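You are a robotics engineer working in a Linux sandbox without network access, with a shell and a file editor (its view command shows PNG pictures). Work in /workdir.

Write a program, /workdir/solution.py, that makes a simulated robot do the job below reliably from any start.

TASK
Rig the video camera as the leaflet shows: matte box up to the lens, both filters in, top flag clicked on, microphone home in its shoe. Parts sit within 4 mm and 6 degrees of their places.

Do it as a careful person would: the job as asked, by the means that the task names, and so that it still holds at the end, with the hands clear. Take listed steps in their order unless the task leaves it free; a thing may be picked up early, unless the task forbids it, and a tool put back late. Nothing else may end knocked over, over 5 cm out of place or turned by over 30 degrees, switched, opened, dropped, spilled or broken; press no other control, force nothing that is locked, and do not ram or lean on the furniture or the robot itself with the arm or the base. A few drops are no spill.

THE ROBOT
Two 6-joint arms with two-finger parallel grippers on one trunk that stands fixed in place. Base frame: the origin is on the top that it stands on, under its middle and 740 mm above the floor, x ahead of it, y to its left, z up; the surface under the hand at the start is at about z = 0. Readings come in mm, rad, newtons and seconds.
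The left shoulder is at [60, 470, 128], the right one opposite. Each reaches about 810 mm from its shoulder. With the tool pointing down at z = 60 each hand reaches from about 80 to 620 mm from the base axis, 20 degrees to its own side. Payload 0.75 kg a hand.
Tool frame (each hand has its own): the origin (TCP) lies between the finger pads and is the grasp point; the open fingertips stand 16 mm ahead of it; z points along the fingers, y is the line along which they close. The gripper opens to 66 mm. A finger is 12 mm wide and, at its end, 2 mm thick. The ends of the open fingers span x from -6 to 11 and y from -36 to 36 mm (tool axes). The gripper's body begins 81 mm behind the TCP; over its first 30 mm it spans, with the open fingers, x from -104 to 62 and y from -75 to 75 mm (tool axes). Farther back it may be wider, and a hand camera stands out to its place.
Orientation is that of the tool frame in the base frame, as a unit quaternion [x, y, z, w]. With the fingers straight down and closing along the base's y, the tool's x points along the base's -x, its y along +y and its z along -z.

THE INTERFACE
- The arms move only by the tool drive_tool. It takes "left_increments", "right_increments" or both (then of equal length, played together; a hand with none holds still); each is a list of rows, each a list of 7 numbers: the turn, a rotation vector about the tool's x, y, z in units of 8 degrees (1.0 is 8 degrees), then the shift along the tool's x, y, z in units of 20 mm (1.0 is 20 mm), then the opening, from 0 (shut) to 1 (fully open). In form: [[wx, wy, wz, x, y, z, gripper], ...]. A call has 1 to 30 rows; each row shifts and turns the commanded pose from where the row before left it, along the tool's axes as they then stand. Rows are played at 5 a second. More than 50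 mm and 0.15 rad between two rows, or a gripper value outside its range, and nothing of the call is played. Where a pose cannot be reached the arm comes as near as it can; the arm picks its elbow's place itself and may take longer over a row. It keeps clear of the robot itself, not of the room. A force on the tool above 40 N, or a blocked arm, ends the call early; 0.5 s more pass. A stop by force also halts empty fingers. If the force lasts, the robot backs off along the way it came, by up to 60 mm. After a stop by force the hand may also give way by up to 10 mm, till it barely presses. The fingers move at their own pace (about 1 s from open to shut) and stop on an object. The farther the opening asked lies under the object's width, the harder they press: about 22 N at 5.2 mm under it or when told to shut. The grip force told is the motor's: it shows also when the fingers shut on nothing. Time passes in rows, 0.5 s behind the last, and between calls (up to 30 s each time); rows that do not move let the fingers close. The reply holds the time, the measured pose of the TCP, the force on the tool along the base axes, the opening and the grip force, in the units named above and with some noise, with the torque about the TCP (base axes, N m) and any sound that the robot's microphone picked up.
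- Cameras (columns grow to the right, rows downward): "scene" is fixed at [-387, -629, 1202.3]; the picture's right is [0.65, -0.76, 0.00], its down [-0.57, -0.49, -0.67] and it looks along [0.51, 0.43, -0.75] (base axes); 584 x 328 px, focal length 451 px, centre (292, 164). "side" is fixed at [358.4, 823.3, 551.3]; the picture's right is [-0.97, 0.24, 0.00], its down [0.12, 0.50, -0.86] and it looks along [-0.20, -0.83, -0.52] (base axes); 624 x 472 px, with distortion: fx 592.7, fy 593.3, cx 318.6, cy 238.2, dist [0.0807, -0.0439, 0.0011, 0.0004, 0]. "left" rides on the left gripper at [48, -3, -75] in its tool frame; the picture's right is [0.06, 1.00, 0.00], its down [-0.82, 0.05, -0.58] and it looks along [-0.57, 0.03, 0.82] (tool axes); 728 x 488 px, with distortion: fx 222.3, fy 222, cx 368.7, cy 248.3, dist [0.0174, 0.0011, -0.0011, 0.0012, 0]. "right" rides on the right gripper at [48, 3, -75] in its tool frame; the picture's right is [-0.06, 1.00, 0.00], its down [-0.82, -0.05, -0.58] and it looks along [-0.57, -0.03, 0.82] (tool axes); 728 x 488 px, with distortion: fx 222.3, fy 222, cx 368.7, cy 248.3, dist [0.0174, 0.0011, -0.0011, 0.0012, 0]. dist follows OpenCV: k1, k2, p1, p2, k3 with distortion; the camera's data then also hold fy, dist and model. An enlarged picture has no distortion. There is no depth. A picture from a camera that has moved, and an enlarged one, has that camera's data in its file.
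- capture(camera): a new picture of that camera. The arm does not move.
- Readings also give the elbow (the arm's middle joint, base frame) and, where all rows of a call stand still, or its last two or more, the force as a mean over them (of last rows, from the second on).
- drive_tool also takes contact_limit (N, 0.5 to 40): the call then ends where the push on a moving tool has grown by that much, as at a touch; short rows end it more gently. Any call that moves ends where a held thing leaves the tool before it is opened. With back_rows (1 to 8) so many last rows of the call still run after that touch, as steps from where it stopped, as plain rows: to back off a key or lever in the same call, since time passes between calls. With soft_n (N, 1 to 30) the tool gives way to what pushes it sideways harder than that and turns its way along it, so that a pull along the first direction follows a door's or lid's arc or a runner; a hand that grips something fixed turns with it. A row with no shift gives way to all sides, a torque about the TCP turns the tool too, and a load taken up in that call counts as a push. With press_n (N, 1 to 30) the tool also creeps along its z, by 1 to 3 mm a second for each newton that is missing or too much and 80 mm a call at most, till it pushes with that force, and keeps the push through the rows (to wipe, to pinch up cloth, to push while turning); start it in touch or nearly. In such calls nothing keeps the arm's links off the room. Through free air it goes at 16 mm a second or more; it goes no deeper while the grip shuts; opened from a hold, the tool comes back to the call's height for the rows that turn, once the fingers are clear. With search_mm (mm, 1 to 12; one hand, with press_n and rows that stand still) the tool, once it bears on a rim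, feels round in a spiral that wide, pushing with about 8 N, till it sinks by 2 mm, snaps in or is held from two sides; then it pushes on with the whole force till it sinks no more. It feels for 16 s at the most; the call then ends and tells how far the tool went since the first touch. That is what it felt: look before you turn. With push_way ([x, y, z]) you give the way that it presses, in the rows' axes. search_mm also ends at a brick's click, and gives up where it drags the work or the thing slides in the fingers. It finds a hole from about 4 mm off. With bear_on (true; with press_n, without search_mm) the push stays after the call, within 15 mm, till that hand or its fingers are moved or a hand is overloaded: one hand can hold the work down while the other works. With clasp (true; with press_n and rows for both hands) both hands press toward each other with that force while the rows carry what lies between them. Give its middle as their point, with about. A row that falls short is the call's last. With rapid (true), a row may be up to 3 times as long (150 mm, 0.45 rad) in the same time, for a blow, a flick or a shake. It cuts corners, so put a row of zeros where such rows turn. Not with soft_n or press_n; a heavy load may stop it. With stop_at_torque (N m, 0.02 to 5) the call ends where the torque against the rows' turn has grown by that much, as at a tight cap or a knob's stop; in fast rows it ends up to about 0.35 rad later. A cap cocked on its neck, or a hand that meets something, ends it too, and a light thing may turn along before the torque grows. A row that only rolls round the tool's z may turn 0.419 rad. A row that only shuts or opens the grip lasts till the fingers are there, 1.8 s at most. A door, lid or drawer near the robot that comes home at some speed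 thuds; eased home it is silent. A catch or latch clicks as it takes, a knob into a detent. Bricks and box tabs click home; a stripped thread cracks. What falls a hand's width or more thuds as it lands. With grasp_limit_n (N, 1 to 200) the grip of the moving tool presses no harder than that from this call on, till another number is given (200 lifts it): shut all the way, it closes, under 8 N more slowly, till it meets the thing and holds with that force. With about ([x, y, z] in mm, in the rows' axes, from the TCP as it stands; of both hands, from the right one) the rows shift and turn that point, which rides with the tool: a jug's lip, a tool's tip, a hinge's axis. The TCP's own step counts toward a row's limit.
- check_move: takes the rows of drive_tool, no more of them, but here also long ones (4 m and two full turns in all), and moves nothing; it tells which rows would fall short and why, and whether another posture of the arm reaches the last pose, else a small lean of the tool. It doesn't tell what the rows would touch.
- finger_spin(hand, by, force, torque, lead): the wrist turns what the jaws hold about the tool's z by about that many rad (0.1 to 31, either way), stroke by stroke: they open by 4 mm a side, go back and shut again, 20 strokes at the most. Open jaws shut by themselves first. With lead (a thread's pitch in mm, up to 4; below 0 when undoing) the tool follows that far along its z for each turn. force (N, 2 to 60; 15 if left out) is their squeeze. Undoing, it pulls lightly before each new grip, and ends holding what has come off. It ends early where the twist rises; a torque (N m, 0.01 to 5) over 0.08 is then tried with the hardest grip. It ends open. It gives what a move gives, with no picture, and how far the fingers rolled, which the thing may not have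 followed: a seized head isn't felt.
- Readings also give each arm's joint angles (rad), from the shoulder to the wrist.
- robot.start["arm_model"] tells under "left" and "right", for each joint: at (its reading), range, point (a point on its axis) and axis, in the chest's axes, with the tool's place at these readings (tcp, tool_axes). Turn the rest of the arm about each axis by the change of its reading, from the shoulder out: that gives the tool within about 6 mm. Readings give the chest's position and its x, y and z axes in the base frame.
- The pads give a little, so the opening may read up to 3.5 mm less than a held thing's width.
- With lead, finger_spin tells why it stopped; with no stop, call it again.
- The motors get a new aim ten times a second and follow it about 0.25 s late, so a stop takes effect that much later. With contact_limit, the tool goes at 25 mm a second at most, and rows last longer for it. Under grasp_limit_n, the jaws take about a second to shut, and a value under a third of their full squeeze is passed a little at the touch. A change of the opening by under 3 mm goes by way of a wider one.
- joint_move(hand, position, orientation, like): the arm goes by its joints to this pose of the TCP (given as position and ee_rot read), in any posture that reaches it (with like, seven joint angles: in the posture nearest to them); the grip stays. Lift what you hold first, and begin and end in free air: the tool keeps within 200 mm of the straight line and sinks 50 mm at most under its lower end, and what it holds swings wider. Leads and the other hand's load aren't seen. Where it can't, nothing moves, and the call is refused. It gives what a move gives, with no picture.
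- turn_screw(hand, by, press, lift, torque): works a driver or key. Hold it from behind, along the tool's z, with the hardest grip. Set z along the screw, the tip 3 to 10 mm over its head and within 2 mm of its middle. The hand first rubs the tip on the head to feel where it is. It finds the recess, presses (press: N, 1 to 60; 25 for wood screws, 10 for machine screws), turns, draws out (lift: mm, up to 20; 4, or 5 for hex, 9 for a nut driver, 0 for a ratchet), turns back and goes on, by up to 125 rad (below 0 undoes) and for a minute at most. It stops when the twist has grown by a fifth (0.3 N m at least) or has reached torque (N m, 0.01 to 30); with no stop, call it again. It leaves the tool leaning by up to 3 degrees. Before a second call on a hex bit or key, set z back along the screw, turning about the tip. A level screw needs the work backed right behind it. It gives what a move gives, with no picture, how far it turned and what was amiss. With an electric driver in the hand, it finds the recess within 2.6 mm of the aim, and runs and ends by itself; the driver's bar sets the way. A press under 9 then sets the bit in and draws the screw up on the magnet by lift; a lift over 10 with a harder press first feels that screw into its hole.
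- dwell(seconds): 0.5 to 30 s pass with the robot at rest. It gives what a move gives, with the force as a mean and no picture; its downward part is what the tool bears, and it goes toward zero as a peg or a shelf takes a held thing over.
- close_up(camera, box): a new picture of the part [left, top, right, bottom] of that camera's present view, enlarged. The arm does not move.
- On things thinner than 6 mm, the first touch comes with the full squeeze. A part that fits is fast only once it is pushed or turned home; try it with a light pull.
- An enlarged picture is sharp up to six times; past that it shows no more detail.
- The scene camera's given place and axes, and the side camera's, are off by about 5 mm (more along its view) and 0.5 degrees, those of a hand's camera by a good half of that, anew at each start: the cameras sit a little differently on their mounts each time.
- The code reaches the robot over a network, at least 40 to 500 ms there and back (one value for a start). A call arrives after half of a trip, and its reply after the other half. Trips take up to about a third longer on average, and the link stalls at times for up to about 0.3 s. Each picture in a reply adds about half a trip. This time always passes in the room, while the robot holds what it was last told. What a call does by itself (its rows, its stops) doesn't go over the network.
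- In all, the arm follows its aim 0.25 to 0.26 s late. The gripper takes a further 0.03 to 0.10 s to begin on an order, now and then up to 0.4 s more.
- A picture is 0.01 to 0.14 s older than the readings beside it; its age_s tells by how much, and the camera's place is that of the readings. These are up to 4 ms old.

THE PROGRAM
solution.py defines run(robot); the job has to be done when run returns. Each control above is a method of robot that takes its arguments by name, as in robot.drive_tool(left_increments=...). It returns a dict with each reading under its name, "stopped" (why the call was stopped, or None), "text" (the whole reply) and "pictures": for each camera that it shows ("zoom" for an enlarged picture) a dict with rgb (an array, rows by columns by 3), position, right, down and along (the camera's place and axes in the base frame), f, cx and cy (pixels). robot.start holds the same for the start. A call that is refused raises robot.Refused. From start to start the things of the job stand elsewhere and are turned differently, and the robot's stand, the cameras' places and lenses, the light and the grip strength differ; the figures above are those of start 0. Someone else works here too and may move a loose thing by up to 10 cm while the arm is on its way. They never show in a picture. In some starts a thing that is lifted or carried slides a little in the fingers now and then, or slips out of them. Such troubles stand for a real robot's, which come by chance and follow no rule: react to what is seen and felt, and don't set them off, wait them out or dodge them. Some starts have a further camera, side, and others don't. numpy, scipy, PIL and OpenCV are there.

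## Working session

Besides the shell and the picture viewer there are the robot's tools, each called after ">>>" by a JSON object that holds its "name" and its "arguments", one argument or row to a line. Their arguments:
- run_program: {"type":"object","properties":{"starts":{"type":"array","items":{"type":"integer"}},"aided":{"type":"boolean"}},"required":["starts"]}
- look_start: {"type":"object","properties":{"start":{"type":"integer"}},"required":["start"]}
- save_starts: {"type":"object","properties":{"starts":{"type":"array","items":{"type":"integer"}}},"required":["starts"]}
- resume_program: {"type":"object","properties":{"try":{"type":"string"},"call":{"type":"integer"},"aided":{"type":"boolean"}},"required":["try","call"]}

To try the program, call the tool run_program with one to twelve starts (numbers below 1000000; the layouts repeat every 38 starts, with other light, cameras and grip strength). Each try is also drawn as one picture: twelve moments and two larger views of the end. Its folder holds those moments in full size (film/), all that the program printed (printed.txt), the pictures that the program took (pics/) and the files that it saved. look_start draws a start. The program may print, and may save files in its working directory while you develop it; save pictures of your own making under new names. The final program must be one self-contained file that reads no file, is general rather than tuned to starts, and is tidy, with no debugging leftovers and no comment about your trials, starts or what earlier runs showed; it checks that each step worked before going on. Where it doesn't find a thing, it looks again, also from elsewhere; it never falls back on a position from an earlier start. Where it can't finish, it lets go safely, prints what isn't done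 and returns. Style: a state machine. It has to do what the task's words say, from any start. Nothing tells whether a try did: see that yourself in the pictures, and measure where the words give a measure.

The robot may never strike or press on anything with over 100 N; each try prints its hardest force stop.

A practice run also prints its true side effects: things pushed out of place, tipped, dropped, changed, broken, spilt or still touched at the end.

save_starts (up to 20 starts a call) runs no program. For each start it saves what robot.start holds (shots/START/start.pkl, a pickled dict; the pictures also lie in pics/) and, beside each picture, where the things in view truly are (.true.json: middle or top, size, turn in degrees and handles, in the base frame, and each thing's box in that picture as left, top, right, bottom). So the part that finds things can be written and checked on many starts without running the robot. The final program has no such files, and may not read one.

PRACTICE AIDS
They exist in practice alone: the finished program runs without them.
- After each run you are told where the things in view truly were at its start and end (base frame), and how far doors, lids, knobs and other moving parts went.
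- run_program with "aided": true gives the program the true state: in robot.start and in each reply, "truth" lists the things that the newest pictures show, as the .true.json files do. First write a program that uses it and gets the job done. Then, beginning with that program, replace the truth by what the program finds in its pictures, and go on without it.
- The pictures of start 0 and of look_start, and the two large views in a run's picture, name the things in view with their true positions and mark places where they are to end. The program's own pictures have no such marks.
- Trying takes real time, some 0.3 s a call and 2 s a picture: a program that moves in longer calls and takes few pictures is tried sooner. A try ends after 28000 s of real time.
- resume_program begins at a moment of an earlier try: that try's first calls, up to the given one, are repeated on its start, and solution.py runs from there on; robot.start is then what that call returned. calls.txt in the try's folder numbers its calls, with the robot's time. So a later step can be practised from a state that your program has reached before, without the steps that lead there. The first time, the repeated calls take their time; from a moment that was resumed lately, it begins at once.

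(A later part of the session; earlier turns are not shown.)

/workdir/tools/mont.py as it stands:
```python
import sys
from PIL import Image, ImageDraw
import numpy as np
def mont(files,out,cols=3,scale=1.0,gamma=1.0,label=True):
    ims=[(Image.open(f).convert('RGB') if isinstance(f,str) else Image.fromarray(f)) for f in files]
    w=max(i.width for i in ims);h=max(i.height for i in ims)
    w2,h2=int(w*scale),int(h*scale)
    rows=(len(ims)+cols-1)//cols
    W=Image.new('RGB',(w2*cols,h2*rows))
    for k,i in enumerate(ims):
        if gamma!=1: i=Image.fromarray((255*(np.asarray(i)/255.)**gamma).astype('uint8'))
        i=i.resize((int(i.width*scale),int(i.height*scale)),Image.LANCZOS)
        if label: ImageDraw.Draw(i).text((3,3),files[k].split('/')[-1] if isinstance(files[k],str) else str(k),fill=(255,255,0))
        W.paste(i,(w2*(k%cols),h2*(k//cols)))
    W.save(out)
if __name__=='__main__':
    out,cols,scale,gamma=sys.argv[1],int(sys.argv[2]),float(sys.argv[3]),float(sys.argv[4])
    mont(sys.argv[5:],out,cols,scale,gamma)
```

```bash
cd /workdir && mkdir -p src exp && cat > exp/base0.py <<'E'
import numpy as np, cv2, pickle, time
from scipy.spatial.transform import Rotation

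def rot(v): return Rotation.from_rotvec(np.asarray(v, float)).as_matrix()
def rotvec(R): return Rotation.from_matrix(R).as_rotvec()
def pose(R=None, p=(0, 0, 0)):
    T = np.eye(4)
    if R is not None: T[:3, :3] = R
    T[:3, 3] = p
    return T
def inv(T): return pose(T[:3, :3].T, -T[:3, :3].T @ T[:3, 3])
def apply(T, P): return np.asarray(P, float) @ T[:3, :3].T + T[:3, 3]
def unit(v): return np.asarray(v, float) / np.linalg.norm(v)

class Arm:
    def __init__(s, robot, name):
        s.robot, s.name = robot, name
        m = robot.start['arm_model'][name]
        s.idx = [0, 1, 3, 4, 5, 6]
        ch = np.array([0, 0, 128.0])
        s.at = np.array(m['at'])[s.idx]; s.rng = np.array(m['range'])[s.idx]
        s.pt = np.array(m['point'])[s.idx] + ch; s.ax = np.array(m['axis'])[s.idx]
        s.T0 = pose(np.array(m['tool_axes']).T, np.array(m['tcp']) + ch)
        s.open = 1.0
        s.read(robot.start)
    def read(s, r):
        s.r = r
        s.T = pose(Rotation.from_quat(r[s.name + '_ee_rot']).as_matrix(), r[s.name + '_position'])
        s.q = np.array(r[s.name + '_joint angles'])[s.idx]
    def fk(s, q):
        T = np.eye(4); A = []; P = []
        for i in range(6):
            A.append(T[:3, :3] @ s.ax[i]); P.append(apply(T, s.pt[i]))
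            R = rot(unit(s.ax[i]) * (q[i] - s.at[i]))
            T = T @ pose(R, s.pt[i] - R @ s.pt[i])
        T = T @ s.T0
        A = np.array(A); P = np.array(P)
        return T, np.vstack([np.cross(A, T[:3, 3] - P).T, A.T * 200])
    def ik(s, T, q=None):
        q = (s.q if q is None else q).copy()
        for i in range(40):
            C, J = s.fk(q)
            e = np.r_[T[:3, 3] - C[:3, 3], 200 * rotvec(T[:3, :3] @ C[:3, :3].T)]
            if np.linalg.norm(e) < .01: return q
            d = np.linalg.solve(J.T @ J + 20 * np.eye(6), J.T @ e)
            q = np.clip(q + d * min(1, .4 / abs(d).max()), s.rng[:, 0] + .05, s.rng[:, 1] - .05)
        return None
    def path(s, A, B):
        w = rotvec(A[:3, :3].T @ B[:3, :3]); d = B[:3, 3] - A[:3, 3]
        n = int(max(1, np.ceil(np.linalg.norm(w) / .13), np.ceil(np.linalg.norm(d) / 35)))
        return [pose(A[:3, :3] @ rot(w * k / n), A[:3, 3] + d * k / n) for k in range(1, n + 1)]
    def ok(s, ways):
        A = s.T; q = s.q
        for B in ways:
            for C in s.path(A, B):
                q2 = s.ik(C, q)
                if q2 is None or abs(q2 - q).max() > .6: return False
                q = q2
            A = B
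        return True
    def go(s, *ways, **kw):
        A = s.T; rows = []
        for B in ways:
            for C in s.path(A, B):
                D = inv(A) @ C
                rows.append([*(rotvec(D[:3, :3]) / np.radians(8)), *(D[:3, 3] / 20), s.open]); A = C
        for k in range(0, len(rows), 30):
            s.read(s.robot.drive_tool(**{s.name + '_increments': [[float(x) for x in r] for r in rows[k:k + 30]]}, **kw))
            if s.r['stopped']: print('stopped', s.r['stopped']); break
E
cat > exp/collect1.py <<'E'
LOG=[]
def run(robot):
    np.set_printoptions(suppress=True,precision=2,linewidth=200)
    tr={t['name']:t for t in robot.start['truth']}
    arms={n:Arm(robot,n) for n in ('left','right')}
    def TT(t): return pose(rot([0,0,np.radians(t['yaw'])]),t['centre'])
    G=np.array([[x,y,z] for x in(-104,-20,62) for y in(-75,0,75) for z in(-81,-140,-200)]+[[x,y,z] for x in (-10,12) for y in(-45,0,45) for z in(16,-30)])
    def free(T):
        P=apply(T,G)
        if P[:,2].min()<25 or np.hypot(P[:,0],P[:,1]).min()<75: return False
        for t in tr.values():
            if (abs(apply(inv(TT(t)),P))<np.array(t['size'])/2+28).all(1).any(): return False
        return True
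    def zoom(cam,p,t,tag,arm=None,m=0.06):
        C=apply(TT(t),np.array([[x,y,z] for x in(-.5,.5) for y in(-.5,.5) for z in(-.5,.5)])*t['size'])-p['position']
        z=np.maximum(C@p['along'],10);u=p['f']*(C@p['right'])/z+p['cx'];v=p['f']*(C@p['down'])/z+p['cy']
        h,w=p['rgb'].shape[:2];m*=p['f']
        box=[max(0,u.min()-m),max(0,v.min()-m),min(w,u.max()+m),min(h,v.max()+m)]
        try: z=robot.close_up(camera=cam,box=[int(b) for b in box])['pictures']['zoom']
        except robot.Refused as e: print(e); return
        LOG.append(dict(tag=tag,cam=cam,full=p if arm else None,zoom=z,T=arm.T if arm else None,q=arm.q if arm else None))
    names=['matte box','top flag','video camera','red filter','orange microphone']
    for cam in('scene','side'):
        for n in names: zoom(cam,robot.start['pictures'][cam],tr[n],n,m=.02)
    c=tr['video camera']
    shoe=dict(centre=list(np.array(c['centre'])+[0,65,84]),size=[60,60,10],yaw=-90)
    rods=dict(centre=list(np.array(c['centre'])+[0,-105,-55]),size=[50,90,30],yaw=-90)
    jobs=[('right','matte box',tr['matte box'],210),('right','top flag',tr['top flag'],150),('right','rods',rods,170),('right','video camera',c,280),
          ('left','shoe',shoe,135),('left','video camera',c,280),('left','red filter',dict(tr['filter stand'],size=[110,104,114],centre=list(np.array(tr['filter stand']['centre'])+[0,0,42])),200),('left','orange microphone',tr['orange microphone'],160)]
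    home={'right':pose(rot([0,np.pi,0]),[300,-430,300]),'left':pose(rot([0,np.pi,0]),[300,430,300])}
    arms['left'].go(home['left'])
    last='right'
    for hand,tag,t,dist in jobs:
        a=arms[hand]
        if hand!=last:
            b=arms[last];U=b.T.copy();U[2,3]=270;b.go(U,home[last]);last=hand
        c0=np.array(t['centre']);az0=np.arctan2(*(c0-a.pt[1])[1::-1])
        for daz,tilts in((0,[0,15]),(-55,[50,35]),(0,[80,70,60,45]),(55,[50,35])):
            done=False
            for tilt in tilts:
              for extra in(0,40):
                if done: break
                R=rot([0,0,az0+np.radians(daz)])@rot([0,np.pi-np.radians(tilt)*.8,0])
                d=rot([0,0,az0+np.radians(daz)])@rot([0,np.pi-np.radians(tilt),0])@[0,0,1]
                T=pose(R,c0-d*(dist+extra)-R@[48,0,-75])
                U=a.T.copy();U[2,3]=max(U[2,3],250);V=T.copy();V[2,3]=max(V[2,3],250)
                for ways in([T],[U,V,T]):
                    A=a.T;good=True
                    for B in ways:
                        good=good and all(free(C) for C in a.path(A,B));A=B
                    if good and a.ok(ways):
                        a.go(*ways);a.go(T)
                        p=robot.capture(camera=hand)['pictures'][hand]
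                        zoom(hand,p,t,tag,a)
                        print(len(LOG)-1,tag,daz,tilt,a.T[:3,3]-T[:3,3],a.fk(a.q)[0][:3,3]-a.T[:3,3])
                        done=True;break
    pickle.dump((LOG,tr,robot.start['arm_model']),open('log.pkl','wb'))
E
cat exp/base0.py exp/collect1.py > solution.py
```

```text
(no output)
```

>>> {"name": "run_program", "arguments": {
  "starts": [6,8,27],
  "aided": true
}}

```text
start 6: the program ran to its end; ended at 128 s after 108 calls; force stops 0; side effects: none; picture: runs/006_start6/film.png
truly, at the start (base frame, mm): matte box middle [170.0, -171.0, 75.0], turned -141.0 degrees; red filter middle [356.0, 344.0, 61.0], turned -121.0 degrees; blue filter middle [381.0, 386.0, 61.0], turned -121.0 degrees; orange microphone middle [177.0, 172.0, 22.0], turned -49.0 degrees; top flag middle [297.0, -382.0, 8.0], turned -170.0 degrees; video camera middle [318.0, 70.0, 88.0], turned -90.0 degrees; filter stand middle [368.0, 365.0, 15.0], turned -121.0 degrees; leaflet middle [555.0, 16.0, 133.0], turned -104.0 degrees
truly, at the end (base frame, mm): matte box middle [170.0, -171.0, 75.0], turned -141.0 degrees; red filter middle [356.0, 344.0, 61.0], turned -121.0 degrees; blue filter middle [381.0, 386.0, 61.0], turned -121.0 degrees; orange microphone middle [177.0, 172.0, 22.0], turned -49.0 degrees; top flag middle [297.0, -382.0, 8.0], turned -170.0 degrees; video camera middle [318.0, 70.0, 88.0], turned -90.0 degrees; filter stand middle [368.0, 365.0, 15.0], turned -121.0 degrees; leaflet middle [555.0, 16.0, 133.0], turned -104.0 degrees
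10 matte box 0 0 [ 1.23  0.35 -0.4 ] [-0.36 -0.14  0.09]
11 matte box -55 50 [-1.7   0.82 -0.1 ] [0.25 0.19 0.26]
12 matte box 0 60 [-0.34 -0.17 -1.09] [ 0.11 -0.11  0.42]
13 matte box 55 50 [ 1.3  -1.22 -1.2 ] [0.09 0.17 0.2 ]
14 top flag 0 0 [0.4  1.49 0.  ] [-0.08 -0.35 -0.27]
15 top flag -55 35 [ 1.35 -0.8   0.21] [-0.52  0.03 -0.24]
16 top flag 0 60 [-0.98  0.24  7.01] [-0.11 -0.13 -0.18]
17 top flag 55 50 [ 0.06 -0.14 -0.92] [0.11 0.32 0.3 ]
18 video camera 0 70 [-1.44  0.5  -1.8 ] [ 0.35 -0.23 -0.37]
19 shoe 0 0 [-1.99 -1.57  0.9 ] [-0.2   0.13 -0.29]
20 shoe -55 50 [-0.01 -0.29 -0.58] [-0.18 -0.11  0.67]
21 shoe 0 70 [-0.18  1.44  2.99] [-0.25 -0.15 -0.28]
22 shoe 55 50 [-0.08 -1.06 -0.58] [-0.15 -0.56 -0.19]
23 video camera 0 15 [-0.82 -0.84  0.12] [0.35 0.36 0.46]
24 video camera -55 50 [1.51 0.77 0.52] [-0.29 -0.11  0.16]
25 video camera 0 70 [-0.14  0.2  -1.22] [ 0.27  0.02 -0.05]
26 video camera 55 35 [-2.55 -0.85 -0.88] [ 0.07  0.04 -0.01]
27 red filter 0 0 [ 0.87  1.49 -0.8 ] [-0.16  0.17  0.27]
28 red filter -55 50 [ 0.14 -1.86  0.73] [ 0.26 -0.19 -0.17]
29 red filter 0 60 [-0.51  0.26 -1.49] [-0.15 -0.02 -0.08]
30 red filter 55 50 [-0.09 -1.74 -0.97] [ 0.12  0.3  -0.23]
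31 orange microphone 0 15 [-0.24  0.53 -1.8 ] [-0.03 -0.24 -0.3 ]
32 orange microphone 0 70 [ 0.95 -0.08  0.04] [-0.06 -0.13  0.38]
33 orange microphone 55 50 [-0.36  0.68 -1.45] [-0.04 -0.33  0.15]

start 8: the program ran to its end; ended at 132 s after 104 calls; force stops 0; side effects: none; picture: runs/006_start8/film.png
truly, at the start (base frame, mm): matte box middle [372.0, -221.0, 75.0], turned 141.0 degrees; red filter middle [280.0, 317.0, 61.0], turned -111.0 degrees; blue filter middle [298.0, 362.0, 61.0], turned -111.0 degrees; orange microphone middle [412.0, 223.0, 22.0], turned 95.0 degrees; top flag middle [171.0, -308.0, 8.0], turned 27.0 degrees; video camera middle [318.0, 70.0, 88.0], turned -90.0 degrees; filter stand middle [289.0, 340.0, 15.0], turned -111.0 degrees; leaflet middle [579.0, -22.0, 133.0], turned -85.0 degrees
truly, at the end (base frame, mm): matte box middle [372.0, -221.0, 75.0], turned 141.0 degrees; red filter middle [280.0, 317.0, 61.0], turned -111.0 degrees; blue filter middle [298.0, 362.0, 61.0], turned -111.0 degrees; orange microphone middle [412.0, 223.0, 22.0], turned 95.0 degrees; top flag middle [171.0, -308.0, 8.0], turned 27.0 degrees; filter stand middle [289.0, 340.0, 15.0], turned -111.0 degrees; video camera middle [318.0, 70.0, 88.0], turned -90.0 degrees; leaflet middle [579.0, -22.0, 133.0], turned -85.0 degrees
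10 matte box 0 0 [ 2.88  2.56 -6.  ] [ 0.35  0.06 -0.07]
11 matte box -55 50 [-2.81 -2.29 -1.2 ] [ 0.04 -0.05 -0.12]
12 matte box 0 70 [ 0.76 -0.03 -1.28] [-0.01  0.05  0.06]
13 matte box 55 50 [ 1.22 -1.28 -0.7 ] [-0.13  0.18  0.14]
14 top flag 0 0 [-1.73  0.5  -2.4 ] [ 0.   -0.09  0.17]
15 top flag -55 50 [-0.07 -1.7  -1.02] [0.13 0.41 0.2 ]
16 top flag 0 45 [ 0.58  0.7  -1.3 ] [0.03 0.11 0.01]
17 top flag 55 50 [1.98 0.62 0.98] [ 0.2   0.07 -0.01]
18 rods 0 70 [-3.74 -3.44 -8.88] [ 0.08  0.11 -0.25]
19 video camera 0 80 [0.32 0.14 0.37] [-0.07  0.13 -0.5 ]
20 shoe 0 0 [-1.99 -1.27  0.  ] [ 0.15  0.1  -0.43]
21 shoe -55 50 [1.39 0.21 0.62] [-0.25  0.16 -0.27]
22 shoe 0 70 [-1.98  0.24  3.49] [ 0.14 -0.01 -0.19]
23 shoe 55 50 [1.32 0.34 0.62] [-0.13 -0.48 -0.43]
24 video camera 0 15 [-1.62 -0.94  1.12] [0.28 0.46 0.1 ]
25 video camera -55 50 [ 1.31  0.67 -2.68] [-0.03  0.06 -0.59]
26 video camera 0 70 [-0.24 -0.5  -2.12] [ 0.04  0.12 -0.3 ]
27 video camera 55 35 [ 0.65  0.95 -0.38] [-0.24 -0.74 -0.26]
28 red filter 0 0 [ 0.36 -0.3  -1.1 ] [ 0.32  0.4  -0.37]
29 red filter -55 50 [ 0.94  1.78 -1.56] [-0.21 -0.28  0.03]
30 red filter 0 45 [-0.02 -0.68 -0.66] [-0.19 -0.27 -0.39]
31 red filter 55 50 [-0.1  -0.26  0.33] [ 0.23  0.07 -0.06]
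32 orange microphone -55 50 [-0.27 -1.73 -1.66] [-0.16 -0.05 -0.24]

start 27: the program ran to its end; ended at 157 s after 100 calls; force stops 0; side effects: none; picture: runs/006_start27/film.png
truly, at the start (base frame, mm): matte box middle [306.0, -266.0, 75.0], turned -72.0 degrees; red filter middle [343.0, 164.0, 61.0], turned -68.0 degrees; blue filter middle [325.0, 208.0, 61.0], turned -68.0 degrees; orange microphone middle [464.0, 103.0, 22.0], turned -149.0 degrees; top flag middle [74.0, -255.0, 8.0], turned 177.0 degrees; video camera middle [318.0, -30.0, 88.0], turned -90.0 degrees; filter stand middle [334.0, 186.0, 15.0], turned -68.0 degrees; leaflet middle [600.0, -169.0, 133.0], turned -90.0 degrees
truly, at the end (base frame, mm): matte box middle [306.0, -266.0, 75.0], turned -72.0 degrees; red filter middle [343.0, 164.0, 61.0], turned -68.0 degrees; blue filter middle [325.0, 208.0, 61.0], turned -68.0 degrees; orange microphone middle [464.0, 103.0, 22.0], turned -149.0 degrees; top flag middle [-6.0, -311.0, 8.0], turned 175.0 degrees; filter stand middle [334.0, 186.0, 15.0], turned -68.0 degrees; video camera middle [318.0, -30.0, 88.0], turned -90.0 degrees; leaflet middle [600.0, -169.0, 133.0], turned -90.0 degrees
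10 matte box 0 0 [-0.25 -0.54 -1.2 ] [-0.11  0.01 -0.17]
11 matte box -55 50 [-1.46  1.03  0.  ] [-0.01  0.22  0.22]
12 matte box 0 45 [-0.45 -0.19 -2.01] [0.14 0.04 0.12]
13 matte box 55 50 [-0.27 -0.62  0.1 ] [0.18 0.07 0.06]
14 top flag 0 0 [ 1.18 -0.6  -1.9 ] [0.35 0.12 0.07]
15 top flag -55 50 [ 1.68 -0.66  0.58] [ 0.25 -0.1  -0.16]
16 top flag 0 45 [-0.7  0.3 -1.5] [-0.15 -0.2   0.02]
17 top flag 55 35 [ 0.71  0.48 -0.59] [ 0.05 -0.1   0.16]
18 video camera 0 15 [ 1.12  3.86 -7.88] [-0.23  0.14 -0.75]
19 video camera -55 35 [-3.36 -1.62 -2.68] [-0.01 -0.23  0.17]
20 video camera 55 35 [ 1.93  0.27 -0.88] [ 0.    0.05 -0.04]
21 shoe 0 15 [ 2.42 -1.26  0.18] [-0.08 -0.18 -0.67]
22 shoe -55 50 [-1.8  -0.3  -3.68] [-0.12  0.35 -0.95]
23 shoe 0 70 [-2.42 -0.17  0.49] [-0.05  0.07 -0.33]
24 shoe 55 50 [-0.62  0.61  0.22] [-0.08 -0.3  -1.  ]
25 video camera -55 50 [ 0.58  0.44 -1.08] [ 0.49 -0.07 -0.41]
26 video camera 0 70 [ 0.67 -0.22 -0.6 ] [-0.13 -0.21  0.01]
27 red filter 0 0 [-0.73 -1.86 -7.2 ] [0.11 0.41 0.18]
28 red filter -55 50 [-1.35  3.23 -1.76] [ 0.14  0.09 -0.04]
29 red filter 0 70 [ 0.08 -1.19  0.04] [0.39 0.17 0.11]
30 red filter 55 50 [ 0.59  1.24 -1.26] [ 0.01  0.37 -0.11]
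31 orange microphone -55 50 [-0.15 -0.79 -1.75] [ 0.07 -0.23  0.57]
```

```bash
ls /workdir/runs
```

```text
002_start1
004_start6
005_start6
006_start27
006_start6
006_start8
```

```bash
cd /workdir && cat > tools/show1.py <<'E'
import sys,pickle;sys.path.insert(0,'tools')
from mont import mont
ims=[]
for a in sys.argv[4:]:
    s,k=a.split(':')
    L=pickle.load(open(f'runs/006_start{s}/log.pkl','rb'))[0]
    for i in k.split(','):
        ims.append(L[int(i.rstrip('f'))]['full' if i.endswith('f') else 'zoom']['rgb'])
mont(ims,'view/a.png',int(sys.argv[1]),float(sys.argv[2]),float(sys.argv[3]))
E
python3 tools/show1.py 3 0.85 0.55 6:10,11,12,13 8:10,11,12,13 27:10,11,12,13
```

```text
(no output)
```

View /workdir/view/a.png

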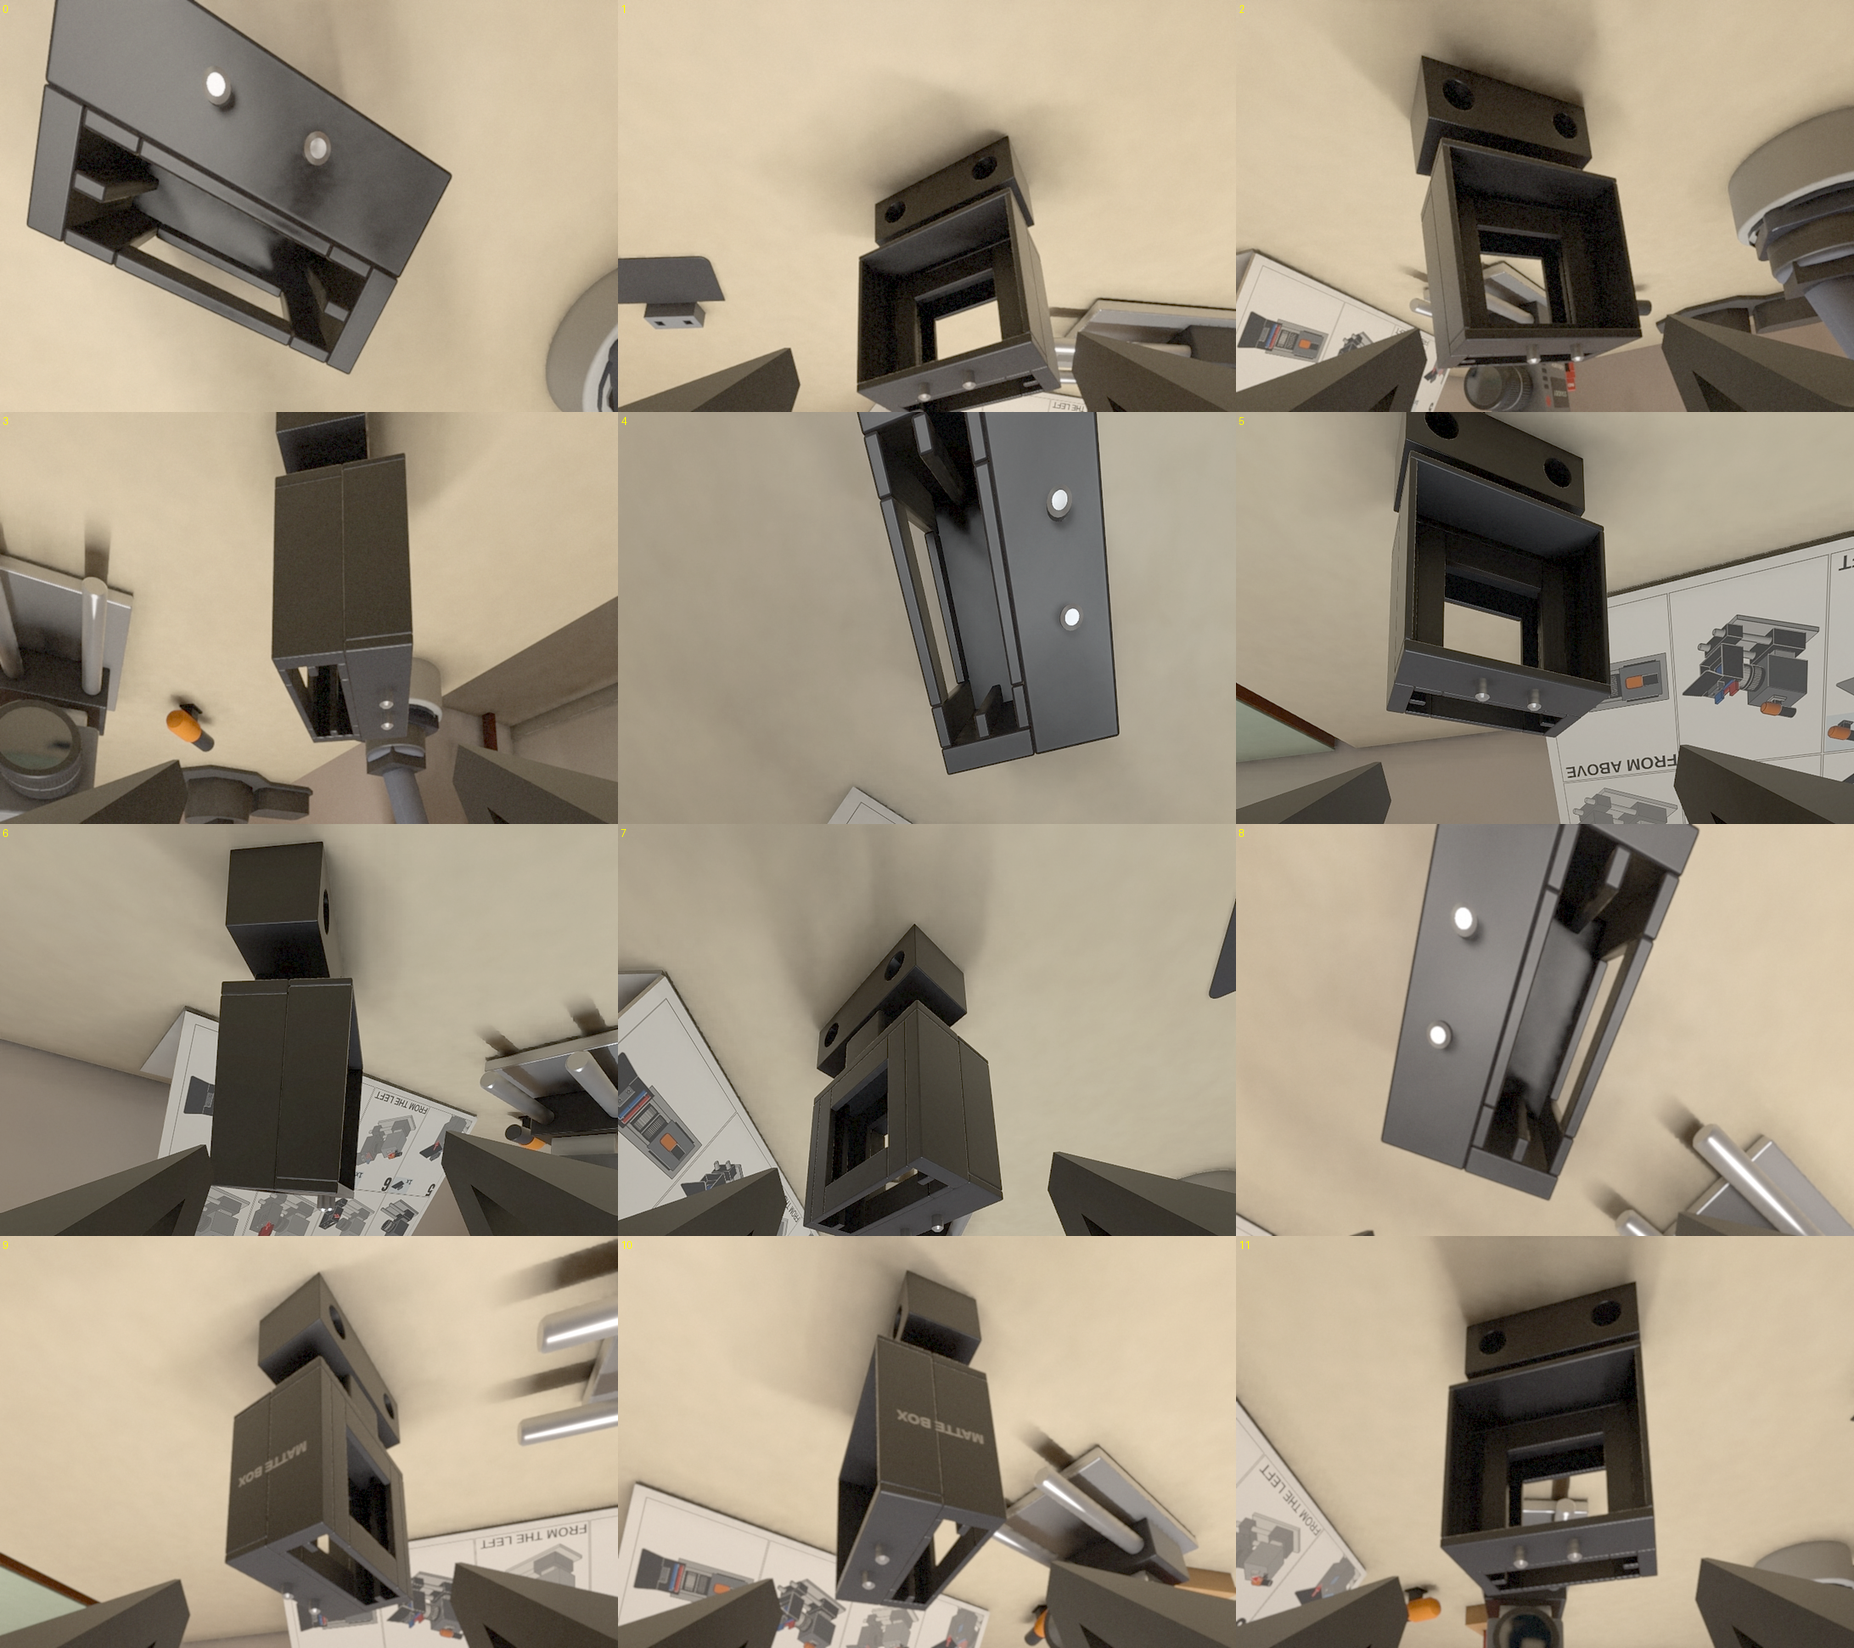

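```bash
cd /workdir && python3 tools/show1.py 3 0.8 0.6 6:14,15,16,19,21,22,18,25,24,27,28,29,31,32,33
```

```text
(no output)
```

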